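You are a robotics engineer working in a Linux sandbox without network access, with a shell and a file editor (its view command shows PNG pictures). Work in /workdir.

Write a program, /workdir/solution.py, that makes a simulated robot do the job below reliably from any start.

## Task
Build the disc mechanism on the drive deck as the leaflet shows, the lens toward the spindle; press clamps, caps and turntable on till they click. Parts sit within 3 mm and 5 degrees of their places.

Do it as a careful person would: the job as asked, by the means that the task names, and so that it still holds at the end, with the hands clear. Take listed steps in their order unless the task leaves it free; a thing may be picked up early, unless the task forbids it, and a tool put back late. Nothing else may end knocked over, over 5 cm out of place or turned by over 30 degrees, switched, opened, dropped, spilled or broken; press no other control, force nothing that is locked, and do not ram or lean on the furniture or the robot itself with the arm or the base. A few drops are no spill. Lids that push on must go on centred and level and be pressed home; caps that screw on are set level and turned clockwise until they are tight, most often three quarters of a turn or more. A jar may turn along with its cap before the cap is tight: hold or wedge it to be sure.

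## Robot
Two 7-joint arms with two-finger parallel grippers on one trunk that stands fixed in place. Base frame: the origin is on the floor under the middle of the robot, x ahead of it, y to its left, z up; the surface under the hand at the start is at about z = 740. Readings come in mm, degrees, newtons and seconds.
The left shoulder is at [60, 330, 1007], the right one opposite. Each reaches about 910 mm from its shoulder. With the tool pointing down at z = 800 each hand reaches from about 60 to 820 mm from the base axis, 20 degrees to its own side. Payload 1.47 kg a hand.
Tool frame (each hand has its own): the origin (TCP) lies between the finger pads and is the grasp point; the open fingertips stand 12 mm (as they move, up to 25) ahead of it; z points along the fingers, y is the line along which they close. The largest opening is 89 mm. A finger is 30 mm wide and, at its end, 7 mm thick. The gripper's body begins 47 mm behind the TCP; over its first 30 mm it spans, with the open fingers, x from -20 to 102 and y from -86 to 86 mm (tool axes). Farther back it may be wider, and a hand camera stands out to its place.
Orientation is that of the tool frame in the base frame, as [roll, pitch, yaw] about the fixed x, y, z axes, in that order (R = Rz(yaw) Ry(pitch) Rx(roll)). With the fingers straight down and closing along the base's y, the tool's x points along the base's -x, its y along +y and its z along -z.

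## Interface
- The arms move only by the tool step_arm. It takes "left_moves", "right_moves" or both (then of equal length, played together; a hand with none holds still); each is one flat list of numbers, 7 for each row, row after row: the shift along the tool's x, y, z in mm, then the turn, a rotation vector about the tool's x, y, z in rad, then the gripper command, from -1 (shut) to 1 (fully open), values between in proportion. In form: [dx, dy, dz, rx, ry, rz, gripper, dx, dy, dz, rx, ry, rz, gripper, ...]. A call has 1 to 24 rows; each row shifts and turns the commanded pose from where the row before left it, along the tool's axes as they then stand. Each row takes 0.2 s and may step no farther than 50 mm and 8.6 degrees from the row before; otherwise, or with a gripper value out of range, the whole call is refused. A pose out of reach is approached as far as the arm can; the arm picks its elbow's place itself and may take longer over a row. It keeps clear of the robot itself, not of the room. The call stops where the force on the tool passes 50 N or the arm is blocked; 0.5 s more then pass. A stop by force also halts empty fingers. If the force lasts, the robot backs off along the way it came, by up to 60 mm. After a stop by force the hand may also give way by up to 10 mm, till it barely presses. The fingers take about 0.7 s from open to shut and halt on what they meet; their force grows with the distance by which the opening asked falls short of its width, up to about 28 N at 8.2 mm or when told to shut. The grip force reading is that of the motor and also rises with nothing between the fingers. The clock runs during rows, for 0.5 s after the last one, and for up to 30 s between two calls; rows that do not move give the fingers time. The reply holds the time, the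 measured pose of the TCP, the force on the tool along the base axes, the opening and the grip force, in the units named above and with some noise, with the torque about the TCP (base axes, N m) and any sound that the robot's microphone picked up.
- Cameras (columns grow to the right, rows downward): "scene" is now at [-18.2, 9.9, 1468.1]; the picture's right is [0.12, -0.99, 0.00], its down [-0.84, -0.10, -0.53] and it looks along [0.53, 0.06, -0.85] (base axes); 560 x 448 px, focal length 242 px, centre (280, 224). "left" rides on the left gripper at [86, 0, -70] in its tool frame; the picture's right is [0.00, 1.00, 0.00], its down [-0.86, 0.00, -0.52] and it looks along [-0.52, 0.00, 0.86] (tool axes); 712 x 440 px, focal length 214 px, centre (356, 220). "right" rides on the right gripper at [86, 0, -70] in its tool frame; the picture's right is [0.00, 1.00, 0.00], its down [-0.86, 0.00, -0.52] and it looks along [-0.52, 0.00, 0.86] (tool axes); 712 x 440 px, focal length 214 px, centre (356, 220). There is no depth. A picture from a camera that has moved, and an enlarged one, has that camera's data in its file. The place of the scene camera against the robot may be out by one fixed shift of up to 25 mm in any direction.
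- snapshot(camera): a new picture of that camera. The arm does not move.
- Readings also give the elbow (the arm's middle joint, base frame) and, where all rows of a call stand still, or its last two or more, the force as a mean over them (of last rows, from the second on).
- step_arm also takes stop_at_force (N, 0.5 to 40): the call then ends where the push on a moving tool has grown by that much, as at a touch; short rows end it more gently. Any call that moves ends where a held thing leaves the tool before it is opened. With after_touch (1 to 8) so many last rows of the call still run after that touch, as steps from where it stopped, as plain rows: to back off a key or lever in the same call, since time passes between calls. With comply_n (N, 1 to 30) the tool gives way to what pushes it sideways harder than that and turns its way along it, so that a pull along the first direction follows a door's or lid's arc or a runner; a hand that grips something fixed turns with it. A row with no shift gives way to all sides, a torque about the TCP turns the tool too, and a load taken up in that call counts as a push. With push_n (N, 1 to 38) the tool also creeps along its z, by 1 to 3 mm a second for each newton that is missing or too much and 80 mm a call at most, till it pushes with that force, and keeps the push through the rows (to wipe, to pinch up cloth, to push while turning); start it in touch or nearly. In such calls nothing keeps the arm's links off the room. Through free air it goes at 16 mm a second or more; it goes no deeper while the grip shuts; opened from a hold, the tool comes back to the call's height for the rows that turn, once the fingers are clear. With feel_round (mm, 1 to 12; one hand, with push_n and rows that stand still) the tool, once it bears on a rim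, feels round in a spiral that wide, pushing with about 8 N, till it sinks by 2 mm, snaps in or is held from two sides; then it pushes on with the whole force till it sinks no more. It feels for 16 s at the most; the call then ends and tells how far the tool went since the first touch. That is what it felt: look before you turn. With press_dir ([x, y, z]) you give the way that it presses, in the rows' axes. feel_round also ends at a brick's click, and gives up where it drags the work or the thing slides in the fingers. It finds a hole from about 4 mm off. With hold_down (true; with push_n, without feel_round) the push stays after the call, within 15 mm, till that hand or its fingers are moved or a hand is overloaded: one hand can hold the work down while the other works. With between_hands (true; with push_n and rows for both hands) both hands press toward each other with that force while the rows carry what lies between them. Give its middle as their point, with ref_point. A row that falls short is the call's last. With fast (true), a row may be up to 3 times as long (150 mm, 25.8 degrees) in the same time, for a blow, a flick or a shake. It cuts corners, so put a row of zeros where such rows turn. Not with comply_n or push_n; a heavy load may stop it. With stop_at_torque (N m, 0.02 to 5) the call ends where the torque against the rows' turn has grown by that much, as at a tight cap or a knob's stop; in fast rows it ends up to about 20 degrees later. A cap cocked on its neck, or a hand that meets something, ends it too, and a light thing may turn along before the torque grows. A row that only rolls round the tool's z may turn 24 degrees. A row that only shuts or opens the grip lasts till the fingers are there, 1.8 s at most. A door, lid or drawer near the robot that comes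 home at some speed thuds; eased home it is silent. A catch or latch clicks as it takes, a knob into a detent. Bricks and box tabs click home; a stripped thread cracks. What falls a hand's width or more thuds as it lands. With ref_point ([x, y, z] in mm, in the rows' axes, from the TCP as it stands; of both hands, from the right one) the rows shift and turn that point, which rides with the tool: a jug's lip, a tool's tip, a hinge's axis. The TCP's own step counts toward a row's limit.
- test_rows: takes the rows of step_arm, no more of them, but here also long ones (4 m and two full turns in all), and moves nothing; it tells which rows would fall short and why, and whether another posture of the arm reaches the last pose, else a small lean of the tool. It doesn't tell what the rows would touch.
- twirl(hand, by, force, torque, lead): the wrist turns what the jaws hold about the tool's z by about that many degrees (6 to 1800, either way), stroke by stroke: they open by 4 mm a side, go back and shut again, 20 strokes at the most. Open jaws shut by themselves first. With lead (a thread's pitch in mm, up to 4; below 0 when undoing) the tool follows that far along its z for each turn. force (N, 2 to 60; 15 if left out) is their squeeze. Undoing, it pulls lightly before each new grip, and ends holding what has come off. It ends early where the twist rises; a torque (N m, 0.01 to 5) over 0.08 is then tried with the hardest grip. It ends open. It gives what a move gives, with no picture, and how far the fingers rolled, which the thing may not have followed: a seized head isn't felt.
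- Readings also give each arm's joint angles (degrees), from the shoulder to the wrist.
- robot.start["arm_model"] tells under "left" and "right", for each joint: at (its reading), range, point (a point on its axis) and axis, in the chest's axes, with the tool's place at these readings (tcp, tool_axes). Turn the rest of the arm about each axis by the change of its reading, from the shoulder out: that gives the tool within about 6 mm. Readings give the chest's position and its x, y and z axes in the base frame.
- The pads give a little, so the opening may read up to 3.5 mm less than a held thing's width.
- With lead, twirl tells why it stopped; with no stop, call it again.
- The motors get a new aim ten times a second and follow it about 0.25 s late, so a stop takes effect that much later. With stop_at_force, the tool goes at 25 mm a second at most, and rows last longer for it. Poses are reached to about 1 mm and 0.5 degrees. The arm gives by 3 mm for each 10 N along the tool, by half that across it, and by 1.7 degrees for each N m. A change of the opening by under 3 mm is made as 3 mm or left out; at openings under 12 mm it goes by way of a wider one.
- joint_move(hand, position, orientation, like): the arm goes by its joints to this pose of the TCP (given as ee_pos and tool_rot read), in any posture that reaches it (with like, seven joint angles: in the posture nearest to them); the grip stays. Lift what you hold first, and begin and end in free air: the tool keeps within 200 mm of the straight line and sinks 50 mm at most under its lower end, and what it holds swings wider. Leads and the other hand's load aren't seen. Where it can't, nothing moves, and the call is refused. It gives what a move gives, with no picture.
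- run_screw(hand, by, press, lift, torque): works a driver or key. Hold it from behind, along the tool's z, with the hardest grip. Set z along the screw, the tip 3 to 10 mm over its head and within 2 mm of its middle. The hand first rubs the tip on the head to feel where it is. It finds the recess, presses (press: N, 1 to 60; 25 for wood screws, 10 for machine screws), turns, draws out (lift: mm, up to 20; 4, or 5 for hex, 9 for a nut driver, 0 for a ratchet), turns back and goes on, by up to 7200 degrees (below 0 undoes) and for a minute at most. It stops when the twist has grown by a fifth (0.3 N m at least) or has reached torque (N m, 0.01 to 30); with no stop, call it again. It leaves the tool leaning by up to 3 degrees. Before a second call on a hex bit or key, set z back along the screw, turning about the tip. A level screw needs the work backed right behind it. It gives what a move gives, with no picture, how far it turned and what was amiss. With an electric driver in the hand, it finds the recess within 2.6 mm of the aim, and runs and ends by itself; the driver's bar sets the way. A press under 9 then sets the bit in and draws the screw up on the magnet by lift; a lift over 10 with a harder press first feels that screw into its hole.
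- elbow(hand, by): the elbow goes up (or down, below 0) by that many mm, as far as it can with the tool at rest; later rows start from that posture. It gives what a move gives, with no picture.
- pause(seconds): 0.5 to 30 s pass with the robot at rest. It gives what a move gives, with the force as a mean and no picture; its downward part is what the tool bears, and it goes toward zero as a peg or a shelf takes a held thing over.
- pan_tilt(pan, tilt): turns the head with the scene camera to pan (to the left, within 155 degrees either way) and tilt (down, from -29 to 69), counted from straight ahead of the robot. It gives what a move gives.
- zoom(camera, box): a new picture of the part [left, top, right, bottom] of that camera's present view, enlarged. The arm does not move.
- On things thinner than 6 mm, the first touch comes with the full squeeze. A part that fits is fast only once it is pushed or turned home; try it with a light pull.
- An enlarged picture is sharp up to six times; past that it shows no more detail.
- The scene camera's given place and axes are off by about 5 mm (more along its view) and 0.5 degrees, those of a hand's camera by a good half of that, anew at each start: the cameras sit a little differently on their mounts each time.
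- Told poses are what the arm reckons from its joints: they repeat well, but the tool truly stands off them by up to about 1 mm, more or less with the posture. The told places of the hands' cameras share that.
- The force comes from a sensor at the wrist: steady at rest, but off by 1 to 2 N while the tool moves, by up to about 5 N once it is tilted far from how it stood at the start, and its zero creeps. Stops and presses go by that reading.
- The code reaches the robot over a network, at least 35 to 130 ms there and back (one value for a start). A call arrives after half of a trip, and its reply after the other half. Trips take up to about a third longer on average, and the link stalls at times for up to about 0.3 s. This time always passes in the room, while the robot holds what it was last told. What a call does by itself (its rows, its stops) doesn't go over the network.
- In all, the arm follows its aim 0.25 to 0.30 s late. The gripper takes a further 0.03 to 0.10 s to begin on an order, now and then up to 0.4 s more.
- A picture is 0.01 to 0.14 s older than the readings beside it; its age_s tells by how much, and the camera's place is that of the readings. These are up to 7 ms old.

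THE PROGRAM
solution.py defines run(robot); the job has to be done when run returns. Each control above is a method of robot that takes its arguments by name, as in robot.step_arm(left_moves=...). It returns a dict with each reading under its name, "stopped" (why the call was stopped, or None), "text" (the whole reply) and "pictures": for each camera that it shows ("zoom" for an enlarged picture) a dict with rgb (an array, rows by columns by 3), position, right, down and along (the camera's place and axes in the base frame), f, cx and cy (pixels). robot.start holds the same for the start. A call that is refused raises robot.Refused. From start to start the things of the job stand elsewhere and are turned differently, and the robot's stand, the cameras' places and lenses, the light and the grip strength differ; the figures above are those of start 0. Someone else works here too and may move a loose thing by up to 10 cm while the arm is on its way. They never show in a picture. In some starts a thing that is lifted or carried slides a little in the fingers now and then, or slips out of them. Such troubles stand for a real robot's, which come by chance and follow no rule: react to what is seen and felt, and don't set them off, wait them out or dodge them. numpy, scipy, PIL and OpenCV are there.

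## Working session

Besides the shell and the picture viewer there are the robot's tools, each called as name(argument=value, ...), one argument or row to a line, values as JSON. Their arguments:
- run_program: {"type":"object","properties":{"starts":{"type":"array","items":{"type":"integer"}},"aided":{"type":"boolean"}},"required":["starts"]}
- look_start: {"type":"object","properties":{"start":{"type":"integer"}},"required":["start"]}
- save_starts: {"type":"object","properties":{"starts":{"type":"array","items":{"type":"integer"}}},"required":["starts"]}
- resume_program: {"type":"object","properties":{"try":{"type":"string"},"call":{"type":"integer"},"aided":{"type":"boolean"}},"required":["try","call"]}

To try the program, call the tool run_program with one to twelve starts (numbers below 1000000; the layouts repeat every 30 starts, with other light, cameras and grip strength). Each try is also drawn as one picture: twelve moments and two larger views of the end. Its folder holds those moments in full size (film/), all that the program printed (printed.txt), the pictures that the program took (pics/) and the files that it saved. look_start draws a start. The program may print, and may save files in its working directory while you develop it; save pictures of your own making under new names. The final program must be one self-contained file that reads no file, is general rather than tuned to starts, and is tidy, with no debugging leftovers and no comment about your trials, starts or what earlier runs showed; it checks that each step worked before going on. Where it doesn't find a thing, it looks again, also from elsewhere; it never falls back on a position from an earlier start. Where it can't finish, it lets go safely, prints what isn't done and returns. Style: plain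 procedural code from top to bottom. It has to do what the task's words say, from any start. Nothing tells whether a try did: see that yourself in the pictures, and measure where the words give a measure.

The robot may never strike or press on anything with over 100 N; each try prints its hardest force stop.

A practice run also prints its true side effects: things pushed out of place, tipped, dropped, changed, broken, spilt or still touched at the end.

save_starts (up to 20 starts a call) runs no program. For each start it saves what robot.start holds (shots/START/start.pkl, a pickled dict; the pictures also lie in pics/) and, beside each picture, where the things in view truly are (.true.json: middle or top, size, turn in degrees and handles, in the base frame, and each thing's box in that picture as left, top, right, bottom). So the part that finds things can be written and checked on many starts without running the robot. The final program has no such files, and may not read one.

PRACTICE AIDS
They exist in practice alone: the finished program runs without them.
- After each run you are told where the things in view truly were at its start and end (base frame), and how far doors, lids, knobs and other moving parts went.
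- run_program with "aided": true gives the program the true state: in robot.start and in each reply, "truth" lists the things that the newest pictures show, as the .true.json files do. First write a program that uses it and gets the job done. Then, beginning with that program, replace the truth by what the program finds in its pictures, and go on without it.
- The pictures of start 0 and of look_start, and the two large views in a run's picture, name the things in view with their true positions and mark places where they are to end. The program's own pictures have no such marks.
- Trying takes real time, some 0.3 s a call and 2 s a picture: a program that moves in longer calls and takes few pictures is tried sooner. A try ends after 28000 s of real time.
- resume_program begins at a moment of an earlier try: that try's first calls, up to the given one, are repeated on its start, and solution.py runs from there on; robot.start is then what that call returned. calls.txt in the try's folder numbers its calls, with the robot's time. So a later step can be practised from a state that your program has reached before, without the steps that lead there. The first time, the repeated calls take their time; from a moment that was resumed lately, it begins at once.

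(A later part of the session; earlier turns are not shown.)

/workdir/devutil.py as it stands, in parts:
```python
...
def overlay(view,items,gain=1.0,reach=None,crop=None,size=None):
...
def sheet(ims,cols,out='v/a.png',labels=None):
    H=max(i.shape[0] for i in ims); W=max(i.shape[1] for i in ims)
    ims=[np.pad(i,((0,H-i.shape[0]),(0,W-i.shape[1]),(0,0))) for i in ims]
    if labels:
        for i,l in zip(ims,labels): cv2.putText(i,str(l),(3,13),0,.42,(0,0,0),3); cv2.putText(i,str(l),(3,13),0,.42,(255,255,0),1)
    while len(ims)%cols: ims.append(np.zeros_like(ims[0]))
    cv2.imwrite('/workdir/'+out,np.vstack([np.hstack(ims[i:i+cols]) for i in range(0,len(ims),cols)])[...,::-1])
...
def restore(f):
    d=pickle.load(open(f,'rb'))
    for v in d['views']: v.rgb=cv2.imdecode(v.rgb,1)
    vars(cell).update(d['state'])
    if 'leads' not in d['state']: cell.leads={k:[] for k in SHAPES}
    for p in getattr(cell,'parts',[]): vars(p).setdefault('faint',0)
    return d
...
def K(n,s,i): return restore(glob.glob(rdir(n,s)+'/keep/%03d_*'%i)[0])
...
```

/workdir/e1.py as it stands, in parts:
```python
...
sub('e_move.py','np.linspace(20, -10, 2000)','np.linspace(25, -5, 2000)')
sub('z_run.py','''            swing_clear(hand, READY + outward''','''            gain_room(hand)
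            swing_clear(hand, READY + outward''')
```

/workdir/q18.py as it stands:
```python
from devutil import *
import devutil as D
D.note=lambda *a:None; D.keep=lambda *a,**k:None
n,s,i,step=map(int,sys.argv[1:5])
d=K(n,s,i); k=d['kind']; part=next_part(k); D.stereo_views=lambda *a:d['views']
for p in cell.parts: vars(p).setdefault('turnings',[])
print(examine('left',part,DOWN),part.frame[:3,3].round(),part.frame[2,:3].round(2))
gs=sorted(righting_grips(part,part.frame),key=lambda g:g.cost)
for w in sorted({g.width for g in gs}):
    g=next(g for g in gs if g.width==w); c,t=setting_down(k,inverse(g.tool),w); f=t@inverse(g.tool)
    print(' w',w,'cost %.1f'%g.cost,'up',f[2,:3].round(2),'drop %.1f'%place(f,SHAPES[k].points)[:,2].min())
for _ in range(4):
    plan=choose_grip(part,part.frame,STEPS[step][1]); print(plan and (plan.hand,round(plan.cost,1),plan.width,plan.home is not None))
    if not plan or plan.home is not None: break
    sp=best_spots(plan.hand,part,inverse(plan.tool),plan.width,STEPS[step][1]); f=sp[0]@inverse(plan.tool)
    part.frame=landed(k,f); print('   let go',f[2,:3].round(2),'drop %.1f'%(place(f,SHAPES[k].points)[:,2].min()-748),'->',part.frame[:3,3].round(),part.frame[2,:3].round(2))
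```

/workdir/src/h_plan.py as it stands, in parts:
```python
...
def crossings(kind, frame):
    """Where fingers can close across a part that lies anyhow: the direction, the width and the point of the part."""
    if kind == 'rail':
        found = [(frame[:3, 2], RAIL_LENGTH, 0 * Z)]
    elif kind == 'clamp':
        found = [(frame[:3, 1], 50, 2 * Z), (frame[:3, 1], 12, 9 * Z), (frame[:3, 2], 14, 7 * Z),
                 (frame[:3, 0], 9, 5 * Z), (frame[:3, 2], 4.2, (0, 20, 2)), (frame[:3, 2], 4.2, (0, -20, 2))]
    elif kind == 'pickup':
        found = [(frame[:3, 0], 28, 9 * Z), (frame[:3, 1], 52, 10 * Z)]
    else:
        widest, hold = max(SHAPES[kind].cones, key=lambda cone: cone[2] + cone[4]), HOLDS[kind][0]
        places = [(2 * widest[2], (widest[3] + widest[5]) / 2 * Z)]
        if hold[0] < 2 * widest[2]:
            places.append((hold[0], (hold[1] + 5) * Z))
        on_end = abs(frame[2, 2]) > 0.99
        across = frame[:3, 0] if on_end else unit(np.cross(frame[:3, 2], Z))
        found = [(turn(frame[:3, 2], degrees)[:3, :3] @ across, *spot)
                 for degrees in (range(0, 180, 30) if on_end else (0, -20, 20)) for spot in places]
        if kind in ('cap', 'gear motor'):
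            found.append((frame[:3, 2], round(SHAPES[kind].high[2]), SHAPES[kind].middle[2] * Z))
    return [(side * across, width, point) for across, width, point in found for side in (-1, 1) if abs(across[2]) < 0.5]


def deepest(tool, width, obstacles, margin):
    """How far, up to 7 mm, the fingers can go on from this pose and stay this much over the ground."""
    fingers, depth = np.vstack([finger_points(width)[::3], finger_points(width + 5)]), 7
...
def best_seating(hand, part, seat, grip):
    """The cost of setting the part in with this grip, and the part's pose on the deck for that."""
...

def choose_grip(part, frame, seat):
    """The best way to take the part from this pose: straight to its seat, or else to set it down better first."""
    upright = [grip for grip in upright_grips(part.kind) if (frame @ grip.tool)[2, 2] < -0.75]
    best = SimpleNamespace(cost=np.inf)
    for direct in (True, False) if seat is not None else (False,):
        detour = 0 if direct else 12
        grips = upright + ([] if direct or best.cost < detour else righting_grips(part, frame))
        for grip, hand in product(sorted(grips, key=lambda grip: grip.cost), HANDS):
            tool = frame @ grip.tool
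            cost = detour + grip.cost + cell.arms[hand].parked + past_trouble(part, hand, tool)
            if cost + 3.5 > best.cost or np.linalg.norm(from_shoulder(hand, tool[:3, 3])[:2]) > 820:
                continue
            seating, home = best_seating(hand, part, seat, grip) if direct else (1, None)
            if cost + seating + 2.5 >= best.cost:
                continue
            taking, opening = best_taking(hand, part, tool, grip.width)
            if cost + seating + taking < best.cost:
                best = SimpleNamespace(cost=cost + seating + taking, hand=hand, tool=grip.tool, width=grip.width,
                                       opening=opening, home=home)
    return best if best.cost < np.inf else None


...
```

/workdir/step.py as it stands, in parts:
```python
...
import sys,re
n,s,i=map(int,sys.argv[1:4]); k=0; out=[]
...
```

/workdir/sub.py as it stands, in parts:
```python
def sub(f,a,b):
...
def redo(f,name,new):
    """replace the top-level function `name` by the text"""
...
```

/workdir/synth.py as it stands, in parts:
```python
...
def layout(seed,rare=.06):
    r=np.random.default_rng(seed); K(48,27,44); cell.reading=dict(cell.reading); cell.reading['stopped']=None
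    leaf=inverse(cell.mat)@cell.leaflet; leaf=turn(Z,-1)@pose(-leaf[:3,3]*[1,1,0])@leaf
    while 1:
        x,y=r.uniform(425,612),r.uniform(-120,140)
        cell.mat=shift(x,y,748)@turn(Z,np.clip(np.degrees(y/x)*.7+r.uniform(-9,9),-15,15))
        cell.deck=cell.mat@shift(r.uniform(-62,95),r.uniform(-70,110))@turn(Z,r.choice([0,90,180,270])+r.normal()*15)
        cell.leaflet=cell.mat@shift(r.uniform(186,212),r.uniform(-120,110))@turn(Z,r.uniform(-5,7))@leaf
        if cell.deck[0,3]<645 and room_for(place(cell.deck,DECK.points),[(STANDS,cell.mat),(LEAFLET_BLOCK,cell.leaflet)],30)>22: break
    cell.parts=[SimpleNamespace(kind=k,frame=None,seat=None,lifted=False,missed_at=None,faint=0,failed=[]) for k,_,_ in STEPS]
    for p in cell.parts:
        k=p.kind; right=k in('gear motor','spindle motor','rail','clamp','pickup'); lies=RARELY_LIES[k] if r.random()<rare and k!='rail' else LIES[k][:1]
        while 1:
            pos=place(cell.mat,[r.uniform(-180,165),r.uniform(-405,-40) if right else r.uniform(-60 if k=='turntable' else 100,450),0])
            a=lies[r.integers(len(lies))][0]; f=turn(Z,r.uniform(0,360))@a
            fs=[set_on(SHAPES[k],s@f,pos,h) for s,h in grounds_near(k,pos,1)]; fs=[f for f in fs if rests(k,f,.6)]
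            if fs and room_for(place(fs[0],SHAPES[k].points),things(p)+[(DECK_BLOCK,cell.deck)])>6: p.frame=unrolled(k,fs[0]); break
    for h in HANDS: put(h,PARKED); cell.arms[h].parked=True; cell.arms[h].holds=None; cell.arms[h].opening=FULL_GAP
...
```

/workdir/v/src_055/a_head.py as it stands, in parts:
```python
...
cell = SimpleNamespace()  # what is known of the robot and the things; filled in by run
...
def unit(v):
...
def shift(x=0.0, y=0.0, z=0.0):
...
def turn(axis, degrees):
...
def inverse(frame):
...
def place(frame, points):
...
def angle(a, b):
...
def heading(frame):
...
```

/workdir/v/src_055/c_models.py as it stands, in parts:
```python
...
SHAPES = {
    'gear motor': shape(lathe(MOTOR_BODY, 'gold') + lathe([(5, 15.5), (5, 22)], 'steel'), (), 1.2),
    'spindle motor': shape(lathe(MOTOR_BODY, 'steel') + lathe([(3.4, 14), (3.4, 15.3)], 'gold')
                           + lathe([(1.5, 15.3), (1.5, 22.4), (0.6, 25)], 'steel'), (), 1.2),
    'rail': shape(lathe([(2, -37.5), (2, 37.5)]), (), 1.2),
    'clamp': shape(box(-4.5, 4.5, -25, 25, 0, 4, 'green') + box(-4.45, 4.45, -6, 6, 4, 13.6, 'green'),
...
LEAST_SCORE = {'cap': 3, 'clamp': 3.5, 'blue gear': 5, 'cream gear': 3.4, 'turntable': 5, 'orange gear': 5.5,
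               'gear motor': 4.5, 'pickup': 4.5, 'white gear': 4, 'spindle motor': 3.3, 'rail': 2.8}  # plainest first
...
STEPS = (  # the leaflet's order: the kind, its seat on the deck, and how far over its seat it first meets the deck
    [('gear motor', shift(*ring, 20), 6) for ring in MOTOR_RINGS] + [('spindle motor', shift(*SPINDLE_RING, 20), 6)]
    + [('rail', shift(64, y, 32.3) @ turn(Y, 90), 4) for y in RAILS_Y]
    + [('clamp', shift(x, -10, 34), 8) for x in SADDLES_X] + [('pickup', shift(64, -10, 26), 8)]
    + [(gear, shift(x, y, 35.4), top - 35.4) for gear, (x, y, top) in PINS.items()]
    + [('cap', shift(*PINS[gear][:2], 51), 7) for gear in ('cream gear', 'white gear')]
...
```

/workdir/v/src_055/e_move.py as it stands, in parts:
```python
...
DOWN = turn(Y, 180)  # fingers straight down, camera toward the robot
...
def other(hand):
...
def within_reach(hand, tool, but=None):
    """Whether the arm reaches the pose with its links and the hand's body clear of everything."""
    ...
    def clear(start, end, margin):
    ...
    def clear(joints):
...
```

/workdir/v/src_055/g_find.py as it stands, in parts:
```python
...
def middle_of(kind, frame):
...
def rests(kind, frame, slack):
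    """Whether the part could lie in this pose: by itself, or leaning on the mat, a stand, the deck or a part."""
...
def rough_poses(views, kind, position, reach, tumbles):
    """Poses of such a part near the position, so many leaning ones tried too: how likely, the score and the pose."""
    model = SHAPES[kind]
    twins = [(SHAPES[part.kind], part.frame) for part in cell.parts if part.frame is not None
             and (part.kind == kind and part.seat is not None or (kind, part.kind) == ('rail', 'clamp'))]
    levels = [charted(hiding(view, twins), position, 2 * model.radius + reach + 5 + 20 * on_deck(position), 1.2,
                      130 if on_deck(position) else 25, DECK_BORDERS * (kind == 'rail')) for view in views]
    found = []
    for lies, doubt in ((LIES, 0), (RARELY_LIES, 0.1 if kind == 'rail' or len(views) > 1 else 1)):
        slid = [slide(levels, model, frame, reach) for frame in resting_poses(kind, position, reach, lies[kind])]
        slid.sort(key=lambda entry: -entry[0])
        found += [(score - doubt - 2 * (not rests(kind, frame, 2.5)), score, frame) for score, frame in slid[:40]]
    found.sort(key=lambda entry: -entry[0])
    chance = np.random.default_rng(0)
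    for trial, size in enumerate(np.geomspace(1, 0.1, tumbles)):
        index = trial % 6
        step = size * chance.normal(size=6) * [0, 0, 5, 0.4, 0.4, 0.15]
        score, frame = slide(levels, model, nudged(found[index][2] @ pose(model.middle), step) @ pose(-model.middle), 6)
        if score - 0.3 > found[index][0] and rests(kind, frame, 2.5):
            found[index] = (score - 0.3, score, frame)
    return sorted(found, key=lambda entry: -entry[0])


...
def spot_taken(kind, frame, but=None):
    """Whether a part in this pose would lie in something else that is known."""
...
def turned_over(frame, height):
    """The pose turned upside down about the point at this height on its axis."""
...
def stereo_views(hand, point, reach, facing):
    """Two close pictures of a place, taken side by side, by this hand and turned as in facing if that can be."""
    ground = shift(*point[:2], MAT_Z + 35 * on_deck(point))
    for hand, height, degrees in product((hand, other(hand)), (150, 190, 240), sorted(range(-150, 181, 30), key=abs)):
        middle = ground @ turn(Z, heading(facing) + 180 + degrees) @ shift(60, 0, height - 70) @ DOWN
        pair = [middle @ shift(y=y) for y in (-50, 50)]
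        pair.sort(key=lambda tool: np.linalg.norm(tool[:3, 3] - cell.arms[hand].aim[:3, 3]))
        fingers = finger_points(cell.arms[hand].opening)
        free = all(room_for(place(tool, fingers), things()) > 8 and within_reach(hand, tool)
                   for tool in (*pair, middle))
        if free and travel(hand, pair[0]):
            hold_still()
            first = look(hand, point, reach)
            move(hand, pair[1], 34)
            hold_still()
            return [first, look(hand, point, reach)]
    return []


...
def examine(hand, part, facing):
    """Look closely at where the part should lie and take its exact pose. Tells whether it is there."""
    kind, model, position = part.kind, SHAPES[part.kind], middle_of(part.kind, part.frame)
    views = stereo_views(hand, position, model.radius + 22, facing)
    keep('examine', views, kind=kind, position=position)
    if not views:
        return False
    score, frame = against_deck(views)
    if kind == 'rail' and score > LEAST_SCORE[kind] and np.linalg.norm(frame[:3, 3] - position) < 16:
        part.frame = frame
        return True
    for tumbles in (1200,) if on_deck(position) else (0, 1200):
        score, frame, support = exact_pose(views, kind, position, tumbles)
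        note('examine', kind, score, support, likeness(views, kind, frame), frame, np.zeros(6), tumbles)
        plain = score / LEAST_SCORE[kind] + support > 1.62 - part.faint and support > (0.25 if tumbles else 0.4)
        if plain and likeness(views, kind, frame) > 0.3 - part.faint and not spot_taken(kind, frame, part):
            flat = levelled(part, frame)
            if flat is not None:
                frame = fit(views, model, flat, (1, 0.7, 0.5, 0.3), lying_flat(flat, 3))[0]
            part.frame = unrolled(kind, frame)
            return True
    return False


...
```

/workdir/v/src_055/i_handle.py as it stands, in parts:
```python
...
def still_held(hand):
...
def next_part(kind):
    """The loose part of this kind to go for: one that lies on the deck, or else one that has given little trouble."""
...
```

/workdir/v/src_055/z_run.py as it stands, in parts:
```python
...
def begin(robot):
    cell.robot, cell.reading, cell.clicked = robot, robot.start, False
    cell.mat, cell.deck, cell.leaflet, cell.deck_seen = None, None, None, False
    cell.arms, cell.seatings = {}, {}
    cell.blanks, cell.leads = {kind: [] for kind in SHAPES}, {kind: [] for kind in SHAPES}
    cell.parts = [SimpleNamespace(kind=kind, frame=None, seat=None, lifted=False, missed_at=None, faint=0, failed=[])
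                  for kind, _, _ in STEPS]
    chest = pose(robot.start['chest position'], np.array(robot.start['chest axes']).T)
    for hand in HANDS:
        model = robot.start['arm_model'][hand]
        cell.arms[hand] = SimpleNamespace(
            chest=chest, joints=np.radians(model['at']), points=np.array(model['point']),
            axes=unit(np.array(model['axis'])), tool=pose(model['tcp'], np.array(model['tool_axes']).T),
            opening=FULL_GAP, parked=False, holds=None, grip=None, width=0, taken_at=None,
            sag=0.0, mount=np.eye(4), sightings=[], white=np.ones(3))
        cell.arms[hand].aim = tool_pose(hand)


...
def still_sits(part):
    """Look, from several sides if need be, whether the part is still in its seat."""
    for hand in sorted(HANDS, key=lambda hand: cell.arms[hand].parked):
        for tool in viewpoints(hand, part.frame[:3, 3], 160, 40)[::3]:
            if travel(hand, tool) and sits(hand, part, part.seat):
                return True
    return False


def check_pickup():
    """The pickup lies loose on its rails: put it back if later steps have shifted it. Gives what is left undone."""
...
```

```bash
cd /workdir && export OMP_NUM_THREADS=1 OPENBLAS_NUM_THREADS=1 && cat > /tmp/e5.py <<'EOF'
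from sub import *
sub('h_plan.py','''def choose_grip(''','''def times_turned(part, frame, width):
    """How often the part has already been taken across this width from such an attitude, only to be set down."""
    return sum(width == before and np.abs(np.abs(up[:2]) - np.abs(frame[2, :2])).max() < 0.3 and up[2] * frame[2, 2] > -0.1
               for before, up in part.turnings)


def choose_grip(''')
redo('h_plan.py','times_turned','''def times_turned(part, frame, width):
    """How often the part has been taken across this width from such a tilt, only to be set down again."""
    return sum(width == across and abs(tilt - angle(frame[:3, 2], Z)) < 20 for across, tilt in part.turnings)
''')
sub('h_plan.py','''            seating, home = best_seating(hand, part, seat, grip) if direct else (1, None)
''','''            seating, home = 1 + 4 * times_turned(part, frame, grip.width), None
            if direct:
                seating, home = best_seating(hand, part, seat, grip)
''')
sub('i_handle.py','''            return True
        part.failed.append(tried)
    if arm.holds and still_held(hand):''','''            return True
        part.failed.append(tried)
    else:
        part.turnings.append((plan.width, angle(part.frame[:3, 2], Z)))
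    if arm.holds and still_held(hand):''')
sub('z_run.py','''    cell.parts = [SimpleNamespace(kind=kind, frame=None, seat=None, lifted=False, missed_at=None, faint=0, failed=[])
                  for kind, _, _ in STEPS]''','''    cell.parts = [SimpleNamespace(kind=kind, frame=None, seat=None, lifted=False, missed_at=None, faint=0,
                                  failed=[], turnings=[]) for kind, _, _ in STEPS]''')
EOF
PYTHONPATH=. python3 /tmp/e5.py; sed -i "s/vars(p).setdefault('faint',0)/vars(p).setdefault('faint',0); vars(p).setdefault('turnings',[])/" devutil.py; sed -i 's/faint=0,failed=\[\])/faint=0,failed=[],turnings=[])/' synth.py
python3 step.py 55 411 9 70 | grep -vE "last look|down \[|planned|hub" | tail -32; python3 step.py 55 413 11 22 | tail -12;  python3 step.py 55 416 0 22 | tail -12
```

```text
c857/k105 examine orange gear 8.78 .50 .99 ([524 126 762] z[-.03 -.74 -.67] h90.0) 0
c857/k105 plan right 30.24 42.40 False ([523 113 775] z[.01 .26 -.97] h-92.2)
c869/k106 gripped 31.20 27.00 [-.40 -1.00 -.40] [.21 .41 .32 | -.20 .10 -.06]
c870/k106 set down ([587 233 777] z[.61 .61 -.50] h45.0) [48.22 62.68 0 87.79 5.45 -30.55 -3.11]
c874/k106 touch [.29 -.04 -.12] [-.10 -1.30 .40]
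c891/k107 examine orange gear 10.80 .58 .99 ([588 234 747] z[0 0 1.00] h-.0) 0
c891/k107 plan left 8.86 25 True ([588 234 778] z[0 0 -1.00] h-30.0)
c902/k108 gripped 12.70 23.10 [-.50 .30 -.20] [.22 .47 -.31 | 0 0 -.10]
c905/k108   !call 905 joint_move stopped (left hand): the held thing left the tool
c905/k108 no way to the seat
c905/k108 LOST ([501 47.00 853] z[0 .01 -1.00] h-65.9)
c911/k109 examine orange gear 4.27 .31 .77 ([525 79.96 772] z[-.10 -.75 -.66] h88.4) 1200
c928/k112 lead 1.14 ([524 77.76 782] z[0 -.72 -.69] h90.0)
c959/k121 lead 1.14 ([524 77.76 782] z[0 -.72 -.69] h90.0)
c959/k121 searched orange gear ([524 77.76 782] z[0 -.72 -.69] h90.0)
c965/k122 examine orange gear 4.52 .26 .77 ([526 78.73 771] z[-.05 -.71 -.71] h136.0) 1200
c981/k125 lead 1.16 ([324 241 754] z[0 -.72 -.69] h90.0)
c1011/k134 lead 1.16 ([324 241 754] z[0 -.72 -.69] h90.0)
c1011/k134 searched orange gear ([324 241 754] z[0 -.72 -.69] h90.0)
c1019/k135 examine orange gear -3.30 .13 .01 ([332 222 755] z[-.61 -.31 -.73] h29.9) 0
c1019/k135 examine orange gear -3.30 .13 .01 ([332 222 755] z[-.61 -.31 -.73] h29.9) 1200
c1035/k138 lead .36 ([325 239 754] z[0 -.72 -.69] h90.0)
c1065/k147 lead .36 ([325 239 754] z[0 -.72 -.69] h90.0)
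c1065/k147 searched orange gear None
c1081/k150 lead .93 ([532 77.58 782] z[.19 -.69 -.69] h105.0)
c1111/k159 lead .93 ([532 77.58 782] z[.19 -.69 -.69] h105.0)
c1111/k159 searched orange gear ([532 77.58 782] z[.19 -.69 -.69] h105.0)
c1121/k160 examine orange gear 4.59 .27 .79 ([530 78.14 770] z[-.11 -.68 -.73] h155.3) 1200
c1137/k163 lead .43 ([324 240 754] z[0 -.72 -.69] h90.0)
c1167/k172 lead .43 ([324 240 754] z[0 -.72 -.69] h90.0)
c1167/k172 searched orange gear None
c1183/k175 lead .16 ([527 79.58 768] z[0 0 1.00] h.0)
c1256/k160 LOST ([514 46.60 855] z[0 0 -1.00] h93.6)
c1265/k161 hub .34
c1265/k161 hub .34
c1265/k161 examine blue gear .19 .38 0 ([472 32.37 785] z[.32 -.37 .87] h-164.0) 1200
c1282/k164 lead 4.27 ([585 59.50 761] z[-.80 -.21 -.56] h15.0)
c1282/k164 searched blue gear ([585 59.50 761] z[-.80 -.21 -.56] h15.0)
c1288/k165 hub .23
c1288/k165 hub .23
c1288/k165 examine blue gear 5.99 .58 .98 ([585 58.77 761] z[-.84 -.17 -.51] h15.2) 0
c1288/k165 no plan []
c1298/k166 hub .22
c1298/k166 hub .22
c135/k11 LOST ([720 -45.00 866] z[.16 .07 -.98] h27.7)
c144/k12 examine gear motor -2.25 .07 0 ([741 -69.30 760] z[-.78 .62 -.02] h-41.1) 0
c144/k12 examine gear motor .71 .39 0 ([735 -99.75 762] z[-.81 .56 -.14] h45.6) 1200
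c160/k15 lead .14 ([581 -30.34 810] z[-.97 .26 0] h165.0)
c191/k24 searched gear motor ([797 -62.99 748] z[0 0 1.00] h.0)
c207/k28 lead 1.50 ([797 -64.09 748] z[0 0 1.00] h.0)
c219/k32 searched gear motor ([797 -63.29 748] z[0 0 1.00] h.0)
c235/k36 lead .68 ([797 -62.99 748] z[0 0 1.00] h.0)
c247/k40 searched gear motor ([798 -63.28 748] z[0 0 1.00] h.0)
c263/k44 lead .14 ([797 -63.12 748] z[0 0 1.00] h.0)
c275/k48 searched gear motor ([798 -63.29 748] z[0 0 1.00] h.0)
c291/k52 lead .01 ([764 -136 748] z[0 0 1.00] h.0)
```

```bash
cd /workdir && export OMP_NUM_THREADS=1 OPENBLAS_NUM_THREADS=1 && cat > q19.py <<'EOF'
from devutil import *
import devutil as D
LOG=[]; D.note=lambda *a:LOG.append(a); D.keep=lambda *a,**k:None
ims=[];labs=[]
for spec in sys.argv[1:]:
    n,s,i=map(int,spec.split(':')); d=K(n,s,i); k=d['kind']; D.stereo_views=lambda *a:d['views']
    part=min((p for p in cell.parts if p.kind==k and p.frame is not None),key=lambda p:np.linalg.norm(middle_of(k,p.frame)-d['position']))
    LOG.clear(); ok=examine('left',part,DOWN); e=[a for a in LOG if a[0]=='examine'][-1]; f=e[5]
    print(spec,ok,np.round(e[2:5],2),middle_of(k,f).round(),f[:3,2].round(2),'deck',place(inverse(cell.deck),middle_of(k,f)).round(),'asked',d['position'].round(),'taken',spot_taken(k,f,part),'rests',rests(k,f,2.5))
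    for v in d['views']: ims.append(overlay(v,[(SHAPES[k],f)],crop=2.2,size=330)); labs.append(spec)
sheet(ims,4,labels=labs)
EOF
python3 q19.py 55:411:109 55:413:165; python3 step.py 55 418 2 200 | grep -E "examine|searched|LOST" | cut -c1-110 | head -32
```

```text
55:411:109 False [4.26 0.33 0.78] [524.  74. 768.] [-0.1  -0.75 -0.65] deck [-110.  -14.   20.] asked [501.  47. 780.] taken False rests True
55:413:165 True [5.99 0.58 0.98] [579.  58. 757.] [-0.84 -0.17 -0.51] deck [-121.   35.    9.] asked [580.  58. 757.] taken False rests True
c239/k28 examine spindle motor 4.87 .56 .84 ([346 -295 748] z[0 .01 1.00] h-.0) 0
c255/k29 LOST ([476 -172 835] z[0 .01 -1.00] h-39.4)
c264/k30 examine spindle motor 2.29 .46 .82 ([485 -172 760] z[.42 .91 .04] h61.7) 0
c264/k30 examine spindle motor 2.80 .57 .82 ([484 -172 760] z[.41 .91 -.01] h-24.7) 1200
c281/k33 searched spindle motor ([521 -266 759] z[-.71 -.71 0] h-135.0)
c287/k34 examine spindle motor 2.38 .31 .97 ([520 -269 758] z[.71 .69 .15] h44.5) 0
c287/k34 examine spindle motor 2.91 .33 .93 ([518 -268 764] z[-.69 -.66 -.30] h62.9) 1200
c303/k37 searched spindle motor ([447 144 759] z[-1.00 0 0] h180.0)
c354/k49 searched spindle motor ([456 -28.31 797] z[.19 .69 -.69] h-105.0)
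c360/k50 examine spindle motor 4.90 .57 .15 ([459 -26.12 767] z[.02 0 1.00] h-9.1) 1200
c376/k53 searched spindle motor ([447 150 759] z[-1.00 0 0] h180.0)
c385/k54 examine spindle motor .64 .05 1.00 ([434 134 766] z[.68 .17 -.71] h-165.0) 0
c385/k54 examine spindle motor .64 .05 1.00 ([434 134 766] z[.68 .17 -.71] h-165.0) 1200
c431/k66 searched spindle motor ([436 -265 759] z[.87 -.50 0] h-30.0)
c439/k67 examine spindle motor 2.13 .21 .31 ([421 -267 758] z[.95 -.29 -.10] h164.1) 0
c439/k67 examine spindle motor 2.54 .25 .33 ([425 -264 770] z[.91 -.36 -.20] h123.0) 1200
c485/k79 searched spindle motor ([230 -333 757] z[.72 0 -.69] h180.0)
c537/k91 searched spindle motor ([586 -306 765] z[-.62 .36 -.69] h-30.0)
c545/k92 examine spindle motor 1.90 .26 .89 ([606 -302 762] z[-.94 .33 -.10] h-17.1) 0
c545/k92 examine spindle motor 2.55 .35 .95 ([584 -285 761] z[.86 -.43 .28] h-80.9) 1200
c591/k104 searched spindle motor ([581 -538 757] z[.36 .62 -.69] h-120.0)
c599/k105 examine spindle motor 1.60 .23 .03 ([583 -534 752] z[-.46 -.88 .10] h-118.8) 0
c599/k105 examine spindle motor 1.60 .23 .03 ([583 -534 752] z[-.46 -.88 .10] h-118.8) 1200
c645/k117 searched spindle motor ([520 -264 759] z[-.71 -.71 0] h-135.0)
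c651/k118 examine spindle motor 1.93 .25 .99 ([519 -259 760] z[-.73 -.68 .02] h-135.9) 0
c651/k118 examine spindle motor 2.29 .27 .95 ([530 -272 758] z[-.77 -.64 .03] h-52.7) 1200
c697/k130 searched spindle motor ([572 -28.99 791] z[-.69 .19 -.69] h-15.0)
c707/k131 examine spindle motor 1.76 .35 .14 ([553 -24.80 779] z[.20 .43 -.88] h-115.2) 1200
c753/k143 searched spindle motor ([520 -338 759] z[1.00 0 0] h.0)
c761/k144 examine spindle motor 2.09 .22 .44 ([504 -353 759] z[1.00 -.02 -.02] h179.5) 0
c761/k144 examine spindle motor 2.76 .31 .41 ([500 -352 761] z[.94 -.10 -.32] h133.1) 1200
c807/k156 searched spindle motor ([602 -274 759] z[.87 -.50 0] h-30.0)
```

View /workdir/v/a.png

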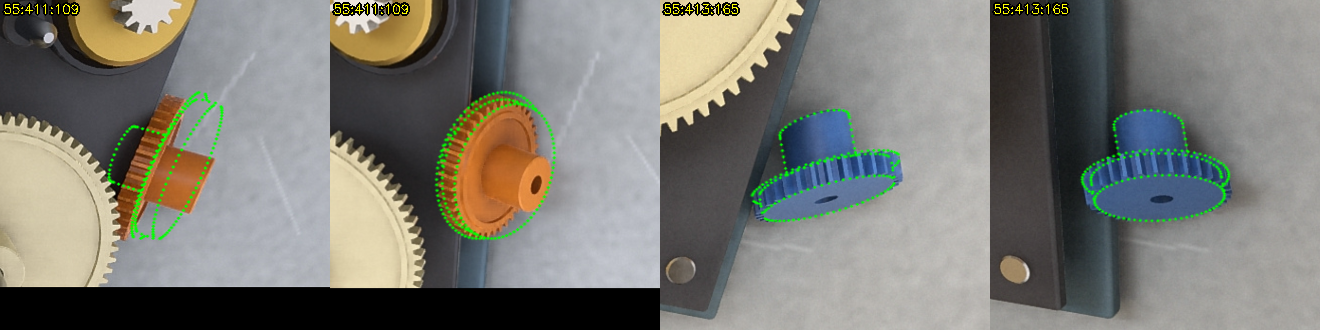

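```bash
cd /workdir && export OMP_NUM_THREADS=1 OPENBLAS_NUM_THREADS=1 && python3 step.py 55 418 2 200 | grep -E "examine|searched|LOST|plan " | cut -c1-110 | tail -12;  python3 step.py 55 419 2 200 | grep -E "examine|searched|LOST|plan " | cut -c1-110; python3 q19.py 55:418:30 55:418:34; sed -n '/^def charted/,/^def best_slide/p' src/f_look.py
```

```text
c753/k143 searched spindle motor ([520 -338 759] z[1.00 0 0] h.0)
c761/k144 examine spindle motor 2.09 .22 .44 ([504 -353 759] z[1.00 -.02 -.02] h179.5) 0
c761/k144 examine spindle motor 2.76 .31 .41 ([500 -352 761] z[.94 -.10 -.32] h133.1) 1200
c807/k156 searched spindle motor ([602 -274 759] z[.87 -.50 0] h-30.0)
c815/k157 examine spindle motor 2.64 .30 .92 ([612 -272 759] z[-.87 .47 .12] h150.8) 0
c815/k157 examine spindle motor 3.21 .30 .94 ([612 -274 762] z[-.89 .44 .11] h73.8) 1200
c815/k157 plan right 20.70 36.00 False ([591 -263 777] z[.45 -.22 -.87] h153.4)
c875/k169 searched spindle motor ([487 -166 748] z[0 0 1.00] h.0)
c881/k170 examine spindle motor 2.37 .62 .75 ([484 -172 760] z[.41 .91 0] h-117.3) 0
c881/k170 plan right 23.81 36.00 False ([492 -154 776] z[-.11 -.24 -.97] h65.7)
c913/k172 examine spindle motor 4.81 .44 .88 ([485 -165 747] z[.03 .01 1.00] h-.0) 0
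c913/k172 plan right 8.30 36 True ([486 -165 780] z[0 0 -1.00] h15.0)
c347/k48 searched spindle motor ([502 -230 748] z[0 0 1.00] h.0)
c353/k49 examine spindle motor 4.53 .71 .93 ([503 -230 748] z[0 0 1.00] h-.0) 0
c353/k49 plan right 6.80 36 True ([503 -230 780] z[0 0 -1.00] h15.0)
c366/k50 LOST ([482 -95.20 857] z[0 0 -1.00] h58.6)
c375/k51 examine spindle motor 2.86 .59 .90 ([507 -108 760] z[-.88 .47 0] h-23.9) 0
c375/k51 examine spindle motor 3.09 .59 .89 ([507 -108 760] z[-.88 .47 0] h61.8) 1200
c391/k54 searched spindle motor ([492 -52.40 797] z[-.72 0 -.69] h-.0)
c401/k55 examine spindle motor 4.83 .54 .12 ([487 -52.28 768] z[.02 -.01 1.00] h14.0) 1200
c417/k58 searched spindle motor ([495 -102 759] z[.87 -.50 0] h-30.0)
c423/k59 examine spindle motor 3.45 .49 .95 ([495 -102 760] z[.88 -.47 0] h152.2) 0
c423/k59 examine spindle motor 3.66 .48 .95 ([495 -102 760] z[.88 -.47 0] h-117.9) 1200
c439/k62 searched spindle motor ([433 33.60 785] z[-.36 -.62 -.69] h60.0)
c445/k63 examine spindle motor 1.65 .36 .16 ([424 24.86 779] z[.58 -.19 -.79] h-162.7) 1200
c461/k66 searched spindle motor ([520 218 748] z[0 0 1.00] h.0)
c467/k67 examine spindle motor 2.48 .17 .18 ([524 231 746] z[.12 -.05 .99] h.2) 0
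c467/k67 examine spindle motor 3.30 .23 .43 ([533 233 778] z[-.37 -.05 -.93] h-18.7) 1200
c514/k79 searched spindle motor ([497 -102 759] z[.87 -.50 0] h-30.0)
c526/k80 examine spindle motor 3.43 .50 .95 ([495 -102 760] z[.88 -.47 0] h-28.8) 0
c526/k80 plan left 20.95 36.00 False ([513 -111 776] z[-.23 .12 -.97] h-28.0)
c552/k82 examine spindle motor 5.07 .59 .97 ([578 14.52 748] z[0 .01 1.00] h-.0) 0
c552/k82 plan left 6.70 36 True ([578 14.60 780] z[0 0 -1.00] h-30.0)
55:418:30 False [2.8  0.57 0.82] [ 490. -161.  761.] [ 0.41  0.91 -0.01] deck [ -13. -162.   13.] asked [ 477. -172.  761.] taken False rests False
55:418:34 False [2.92 0.34 0.93] [ 512. -278.  761.] [-0.7  -0.64 -0.32] deck [  46. -265.   13.] asked [ 513. -275.  760.] taken False rests True
def charted(view, point, reach, scale=1.0, haze=25, deck_borders=()):
    """The view from above, with maps of each paint and of its edges in twelve directions.

    The mat's borders and those given of the deck are left out, and haze weakens the edges among dark things.
    """
    level = from_above(view, point, reach, scale)
    smooth = cv2.GaussianBlur(level.rgb, (0, 0), 0.5)
    dx, dy = cv2.Sobel(smooth, -1, 1, 0) / 4, cv2.Sobel(smooth, -1, 0, 1) / 4
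    xx, xy, yy = (dx * dx).sum(2), (dx * dy).sum(2), (dy * dy).sum(2)
    across = 0.5 * np.arctan2(2 * xy, xx - yy)
    contrast = (xx + yy) / (smooth.mean(2) + haze) ** 2
    strength = level.seen * contrast / (contrast + 0.15 ** 2)
    for frame, (a, b, width) in [*product([cell.mat], MAT_BORDERS), *product([cell.deck], deck_borders)]:
        ends = project(level, place(frame, [a, b]))[0]
        border = cv2.line(np.zeros_like(across), *ends.round().astype(int).tolist(), 1, int(width * scale))
        strength *= 1 - border * (np.cos(across - np.arctan2(*(ends[1] - ends[0])[::-1])) ** 2 < 0.07)
    level.edges = np.array([cv2.GaussianBlur(strength * (np.sin(across - direction) ** 8 - 0.27) / 0.73, (0, 0), 0.6)
                            for direction in np.radians(range(0, 180, 15), dtype=np.float32)])
    telling = np.array([{'steel': 0.15, 'white': 0.6}.get(paint, 1) for paint in PAINTS], np.float32)
    level.paints = level.seen * paint_maps(level.rgb, cell.arms[view.hand].white) * telling[:, None, None]
    return level


def paint_maps(rgb, white):
    """For each paint, how well the colours match it, from -1 to 1."""
    light = np.log((rgb + 8) / (white + 8)).astype(np.float32)
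    tones = (light[..., 0] - light[..., 1], light[..., 1] - light[..., 2], light.max(-1))
    maps = []
    for ranges in PAINTS.values():
        outside = [np.maximum(low - tone, tone - high) / soft
                   for tone, (low, high), soft in zip(tones, ranges, (0.03, 0.04, 0.1))]
        maps.append(1 - np.clip(np.max(outside, axis=0), 0, 2))
    return np.array(maps)


def painted_points(model, eye):
    """Points evenly all over what the eye sees of the model's paint, and which paint each shows."""
    across = aligning(Z, unit(model.middle - eye))[:3, :2]
    grid = np.mgrid[-1:1:15j, -1:1:15j].reshape(2, -1).T
    rays = model.middle - eye + model.radius * grid @ across.T
    hits = cast(model, eye, rays)
    paints = model.paints[hits.argmin(1)]
    met = np.isfinite(hits.min(1)) & (paints >= 0)
    return eye + rays[met] * hits.min(1)[met, None], paints[met]


def summed(maps, layers, pixels, half):
    """The sum of the maps at the pixels, each in its layer, for every shift of them by up to half."""
    corners = np.round(pixels).astype(int) - half
    inside = ((corners >= 0) & (corners < len(maps[0]) - 2 * half)).all(1)
    windows = np.lib.stride_tricks.sliding_window_view(maps, (2 * half + 1, 2 * half + 1), (1, 2))
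    return windows[layers[inside], corners[inside, 1], corners[inside, 0]].sum(0)


def slide(levels, model, frame, reach):
    """Slide the model over the charted views by up to reach mm. Gives the best score and its pose."""
    scale = np.mean([level.f / project(level, place(frame, model.middle))[1] for level in levels])
    half, score = int(reach * scale), 0
    for level in levels:
        eye = place(inverse(frame), level.camera[:3, 3])
        edges = visible_edges(model, eye)
        pixels = project(level, place(frame, edges[:, :3]))[0]
        along = project(level, place(frame, edges[:, :3] + edges[:, 3:]))[0] - pixels
        directions = np.round(np.degrees(np.arctan2(along[:, 1], along[:, 0])) / 15).astype(int) % 12
        apart = np.unique(pixels // 2.5 @ [1, 4096], return_index=True)[1]
        evidence = summed(level.edges, directions[apart], pixels[apart], half)
        if model is SHAPES['rail']:  # a line that runs on past both ends is something else
            onward = np.diff(project(level, place(frame, [-15 * Z, 15 * Z]))[0], axis=0)
            ends = [(side, apart[side * edges[apart, 2] > 12]) for side in (-1, 1)]
            past = [summed(level.edges, directions[end], pixels[end] + side * onward, half) for side, end in ends]
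            evidence -= 2.5 * ndimage.maximum_filter(np.maximum(*past), 4).clip(0)
        points, paints = painted_points(model, eye)
        colour = summed(level.paints, paints, project(level, place(frame, points))[0], half)
        score = score + evidence / np.sqrt(len(apart)) + 0.4 * colour / np.sqrt(max(len(paints), 1))
    row, column = np.unravel_index(score.argmax(), score.shape)
    return score.max() / len(levels), shift((column - half) / scale, (half - row) / scale) @ frame


def best_slide(levels, model, frames, reach):
```

View /workdir/v/a.png

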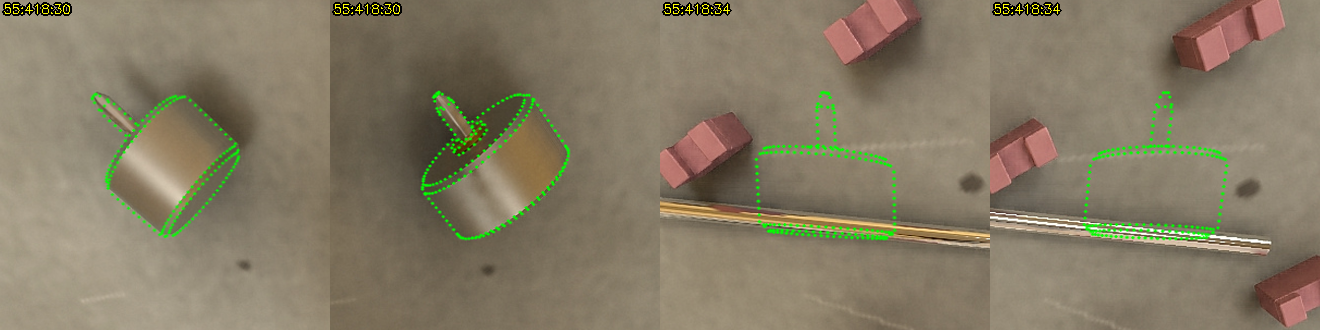

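```bash
cd /workdir && cat > q20.py <<'EOF'
import glob,re
L={'cap': 3, 'clamp': 3.5, 'blue gear': 5, 'cream gear': 3.4, 'turntable': 5, 'orange gear': 5.5,'gear motor': 4.5, 'pickup': 4.5, 'white gear': 4, 'spindle motor': 3.3, 'rail': 2.8}
for f in sorted(glob.glob('runs/0[345]*/log.txt')+glob.glob('runs/02[4-9]*/log.txt')):
    for l in open(f):
        m=re.match(r'\d+/c\d+/k(\d+) examine ([a-z ]+) (-?[\d.]+) ([\d.]+) ([\d.]+) pose\((.*?) h',l)
        if m:
            k=m[2]; s,u,li=map(float,m.group(3,4,5))
            if s/L[k]+u<=1.62 and u>0.42 and li>0.3: print(f[5:-8],m[1],k,'%.2f'%(s/L[k]),u,li,m[6])
EOF
python3 q20.py
```

```text
026_start44 86 pickup 0.74 0.45 0.82 [453.50 108.11 817.32] z[-0.19 -0.89 -0.41]
026_start62 59 pickup 1.14 0.48 0.86 [538.84 -42.47 781.85] z[0.92 0.39 -0.03]
026_start64 87 blue gear 1.10 0.51 0.66 [472.64 418.22 748.41] z[0.01 -0.00 1.00]
026_start64 87 blue gear 1.10 0.51 0.66 [472.64 418.22 748.41] z[0.01 -0.00 1.00]
026_start64 103 cap 0.95 0.65 0.37 [517.87 433.28 748.27] z[-0.00 -0.00 1.00]
026_start64 103 cap 0.95 0.65 0.37 [517.87 433.28 748.27] z[-0.00 -0.00 1.00]
031_start68 78 white gear 1.08 0.53 0.48 [466.48 409.74 748.14] z[-0.00 -0.00 1.00]
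031_start68 78 white gear 1.08 0.53 0.48 [466.48 409.74 748.14] z[-0.00 -0.00 1.00]
031_start68 80 white gear 0.96 0.52 0.44 [466.48 409.72 747.73] z[-0.01 -0.01 1.00]
031_start68 80 white gear 0.96 0.52 0.44 [466.48 409.72 747.73] z[-0.01 -0.01 1.00]
037_start79 97 cap 0.85 0.64 0.32 [566.80 316.52 740.02] z[0.00 0.00 1.00]
037_start79 97 cap 0.85 0.64 0.32 [566.80 316.52 740.02] z[0.00 0.00 1.00]
037_start79 99 cap 0.83 0.78 0.32 [566.87 316.54 740.03] z[0.01 0.00 1.00]
037_start79 99 cap 0.83 0.78 0.32 [566.87 316.54 740.03] z[0.01 0.00 1.00]
037_start90 272 rail 0.64 0.45 1.0 [356.93 16.56 769.80] z[-0.06 1.00 0.03]
038_start90 4 rail 1.05 0.48 1.0 [375.38 -89.79 748.91] z[1.00 0.02 0.01]
038_start90 4 rail 1.05 0.48 1.0 [375.38 -89.79 748.91] z[1.00 0.02 0.01]
038_start90 10 rail 1.00 0.47 1.0 [375.44 -89.66 749.04] z[1.00 0.02 0.00]
038_start90 10 rail 1.00 0.47 1.0 [375.44 -89.66 749.04] z[1.00 0.02 0.00]
038_start90 16 rail 1.09 0.5 1.0 [375.43 -89.86 747.93] z[1.00 0.01 -0.02]
038_start90 16 rail 1.09 0.5 1.0 [375.43 -89.86 747.93] z[1.00 0.01 -0.02]
038_start90 183 rail 0.46 0.62 1.0 [570.14 439.16 743.87] z[1.00 0.02 -0.00]
038_start90 183 rail 0.46 0.62 1.0 [570.14 439.16 743.87] z[1.00 0.02 -0.00]
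046_start134 68 cream gear 1.10 0.51 0.44 [538.26 348.41 744.29] z[-0.00 0.16 0.99]
046_start134 68 cream gear 1.10 0.51 0.44 [538.26 348.41 744.29] z[-0.00 0.16 0.99]
046_start134 74 cream gear 1.06 0.54 0.4 [538.16 348.36 744.53] z[-0.01 0.16 0.99]
046_start134 74 cream gear 1.06 0.54 0.4 [538.16 348.36 744.53] z[-0.01 0.16 0.99]
046_start134 100 cream gear 1.06 0.5 0.43 [538.17 348.25 744.26] z[0.02 0.19 0.98]
046_start134 100 cream gear 1.06 0.5 0.43 [538.17 348.25 744.26] z[0.02 0.19 0.98]
046_start134 113 cream gear 1.05 0.53 0.42 [538.20 348.51 744.83] z[-0.00 0.17 0.99]
052_start22 56 clamp 1.06 0.51 0.67 [394.39 -225.03 762.33] z[-0.01 -0.00 -1.00]
053_start96 74 pickup 1.09 0.49 0.43 [554.72 -65.50 761.57] z[0.33 -0.94 -0.00]
055_start413 113 pickup 0.85 0.43 0.91 [512.60 -216.04 761.47] z[-0.39 -0.92 0.00]
055_start413 117 pickup 1.00 0.47 0.87 [512.69 -215.96 761.56] z[-0.39 -0.92 0.00]
055_start418 30 spindle motor 0.69 0.46 0.82 [485.01 -172.15 760.36] z[0.42 0.91 0.04]
055_start418 30 spindle motor 0.85 0.57 0.82 [484.93 -172.68 760.94] z[0.41 0.91 -0.01]
055_start418 170 spindle motor 0.72 0.62 0.75 [484.77 -172.47 760.82] z[0.41 0.91 -0.00]
055_start418 241 white gear 1.03 0.51 0.62 [623.79 43.16 759.49] z[0.20 0.57 0.80]
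055_start419 51 spindle motor 0.87 0.59 0.9 [507.91 -108.78 760.11] z[-0.88 0.47 -0.00]
055_start419 51 spindle motor 0.94 0.59 0.89 [507.91 -108.78 760.11] z[-0.88 0.47 -0.00]
055_start419 59 spindle motor 1.05 0.49 0.95 [495.90 -102.33 760.24] z[0.88 -0.47 -0.00]
055_start419 59 spindle motor 1.11 0.48 0.95 [495.90 -102.36 760.12] z[0.88 -0.47 0.00]
055_start419 80 spindle motor 1.04 0.5 0.95 [495.78 -102.15 760.08] z[0.88 -0.47 0.00]
```

```bash
cd /workdir && export OMP_NUM_THREADS=1 OPENBLAS_NUM_THREADS=1 && cat > /tmp/e6.py <<'EOF'
from sub import *
sub('g_find.py','''        plain = score / LEAST_SCORE[kind] + support > 1.62 - part.faint and support > (0.25 if tumbles else 0.4)
''','''        needed = 1.2 if tumbles and support > 0.47 and kind != 'rail' else 1.62 - part.faint
        plain = score / LEAST_SCORE[kind] + support > needed and support > (0.25 if tumbles else 0.4)
''')
sub('g_find.py','''    for hand, height, degrees in product((hand, other(hand)), (150, 190, 240), sorted(range(-150, 181, 30), key=abs)):
        middle = ground @ turn(Z, heading(facing) + 180 + degrees) @ shift(60, 0, height - 70) @ DOWN
''','''    yaws = sorted(range(-150, 181, 30), key=abs)
    for beyond, hand, height, degrees in product((60, 120), (hand, other(hand)), (150, 190, 240), yaws):
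        middle = ground @ turn(Z, heading(facing) + 180 + degrees) @ shift(beyond, 0, height - 70) @ DOWN
''')
EOF
PYTHONPATH=. python3 /tmp/e6.py; cat > q21.py <<'EOF'
from synth import *
import devutil as D
d=K(55,416,25); cell.reading=dict(cell.reading)
part=next_part('gear motor'); part=cell.parts[0] if cell.parts[0].lifted else cell.parts[1]; part.frame=shift(797,-64,748)
print(place(inverse(cell.leaflet),[797,-64,748]).round(),place(inverse(cell.mat),[797,-64,748]).round())
plan=choose_grip(part,part.frame,STEPS[0][1]); print(plan and (plan.hand,plan.cost,plan.home is not None))
for beyond in (-20,0,20,60,120):
  for height in (150,190,240):
    print(beyond,height,[deg for deg in range(-150,181,30) if all(within_reach('right',shift(797,-64,748)@turn(Z,deg)@shift(beyond,y,height-70)@DOWN) for y in(-50,0,50))])
EOF
python3 q21.py
```

```text
[ -74. -183.  -39.] [ 154. -154.    0.]
('right', np.float64(15.56249996856707), True)
-20 150 []
-20 190 []
-20 240 []
0 150 []
0 190 []
0 240 []
20 150 []
20 190 []
20 240 []
60 150 []
60 190 []
60 240 []
120 150 [-150, 180]
120 190 [-150, 180]
120 240 [-150, 180]
```

```bash
cd /workdir && export OMP_NUM_THREADS=1 OPENBLAS_NUM_THREADS=1 && sed -i 's/(-20,0,20,60,120)/(80,90,100)/' q21.py && python3 q21.py; sed -n '/^def look(/,/^def /p' src/f_look.py
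```

```text
[ -74. -183.  -39.] [ 154. -154.    0.]
('right', np.float64(15.56249996856707), True)
80 150 [-150]
80 190 []
80 240 []
90 150 [-150, 180]
90 190 [-150]
90 240 []
100 150 [-150, 180]
100 190 [-150, 180]
100 240 [-150]
def look(hand, point, reach):
    """An enlarged picture of what lies within reach mm of the point."""
    local = place(inverse(tool_pose(hand) @ HAND_EYE), point)
    depth = max(local[2], 20)
    half = np.clip(reach * FOCAL * np.linalg.norm(local) / depth ** 2, 37, 219) * PICTURE / PICTURE[1]
    centre = np.clip(PICTURE / 2 + FOCAL * local[:2] / depth, half, PICTURE - half)
    corners = [int(round(value)) for value in (*(centre - half), *(centre + half))]
    return hand_view(hand, cell.robot.zoom(camera=hand, box=corners)['pictures']['zoom'])


def from_above(view, point, reach, scale):
```

```bash
cd /workdir && export OMP_NUM_THREADS=1 OPENBLAS_NUM_THREADS=1 && cat > /tmp/e7.py <<'EOF'
from sub import *
sub('g_find.py','product((60, 120), (hand','product((60, 100), (hand')
sub('g_find.py','''    found.sort(key=lambda entry: -entry[0])
    chance''','''    found.sort(key=lambda entry: -entry[0])
    found[4:4] = [(-np.inf, -np.inf, turned_over(frame, model.middle[2])) for _, _, frame in found[:2]]
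    chance''')
sub('h_plan.py','''            found.append((frame[:3, 2], round(SHAPES[kind].high[2]), SHAPES[kind].middle[2] * Z))
    return [(side * across, width, point) for across, width, point in found for side in (-1, 1) if abs(across[2]) < 0.5]
''','''            found.append((frame[:3, 2], round(SHAPES[kind].high[2]), SHAPES[kind].middle[2] * Z))
        elif kind != 'spindle motor':  # a disc, by its upper rim
            found.append((frame[:3, 2], 4.5, (widest[2] - 3) * unit(frame[2, :3] * (1 - Z)) + places[0][1]))
    level = [(across, width, point) for across, width, point in found if abs(across[2]) < (0.5 if width > 5 else 0.75)]
    return [(side * across, width, point) for across, width, point in level for side in (-1, 1)]
''')
EOF
PYTHONPATH=. python3 /tmp/e7.py; python3 q19.py 55:411:109 55:411:122 55:411:160 55:418:30; python3 q18.py 55 413 165 11; python3 q18.py 55 411 122 9
```

```text
55:411:109 True [7.32 0.68 0.99] [528.  80. 765.] [0.14 0.85 0.51] deck [-116.  -11.   17.] asked [501.  47. 780.] taken False rests True
55:411:122 True [7.35 0.51 0.99] [528.  79. 765.] [0.13 0.86 0.5 ] deck [-115.  -11.   17.] asked [525.  72. 778.] taken False rests True
55:411:160 True [7.79 0.51 0.99] [528.  79. 766.] [0.14 0.85 0.51] deck [-116.  -11.   18.] asked [534.  72. 778.] taken False rests True
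55:418:30 True [2.83 0.57 0.84] [ 490. -161.  761.] [ 0.41  0.91 -0.01] deck [ -13. -162.   13.] asked [ 477. -172.  761.] taken False rests False
True [586.  59. 761.] [-0.86 -0.03 -0.51]
None
True [527.  73. 761.] [-0.74 -0.45  0.5 ]
 w 13 cost 2.2 up [-0. -0.  1.] drop 0.0
 w 30.4 cost 4.5 up [0.15 0.09 0.99] drop 0.0
('right', np.float64(18.3), 13, False)
   let go [-0. -0.  1.] drop -0.0 -> [473. 152. 748.] [-0. -0.  1.]
('right', np.float64(6.1), 13, True)
```

```bash
cd /workdir && export OMP_NUM_THREADS=1 OPENBLAS_NUM_THREADS=1 && python3 -c "
from sub import *
sub('h_plan.py','(widest[2] - 3) * unit','(widest[2] - 1) * unit')"; python3 q18.py 55 413 165 11; python3 q18.py 53 96 89 8;  python3 q18.py 55 411 105 9
```

```text
True [586.  59. 761.] [-0.86 -0.03 -0.51]
 w 4.5 cost 20.4 up [-0.96 -0.29  0.  ] drop -0.0
('right', np.float64(40.9), 4.5, False)
   let go [-0.96 -0.29  0.  ] drop -0.0 -> [580. 144. 762.] [-0.96 -0.29  0.  ]
('left', np.float64(19.4), 13, False)
   let go [-0. -0.  1.] drop -0.0 -> [577. 148. 748.] [-0. -0.  1.]
('left', np.float64(5.0), 13, True)
True [556. 326. 764.] [-0.1  -0.03 -0.99]
 w 54.4 cost 17.7 up [-0.86 -0.5   0.11] drop 0.0
('right', np.float64(36.9), np.float64(54.4), False)
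   let go [-0.99 -0.    0.1 ] drop -0.0 -> [507. 373. 777.] [-1. -0.  0.]
('left', np.float64(20.0), 13, False)
   let go [0. 0. 1.] drop -0.0 -> [510. 369. 748.] [0. 0. 1.]
('left', np.float64(6.9), 13, True)
True [524. 127. 762.] [-0.74 -0.02 -0.67]
 w 30.4 cost 12.3 up [-0.84 -0.02  0.54] drop -0.0
('right', np.float64(30.2), np.float64(30.4), False)
   let go [-0.84 -0.02  0.54] drop -0.0 -> [593. 239. 765.] [-1.   -0.03  0.  ]
('left', np.float64(21.7), 13, False)
   let go [-0.  0.  1.] drop -0.0 -> [599. 244. 748.] [-0.  0.  1.]
('left', np.float64(9.9), 13, True)
```

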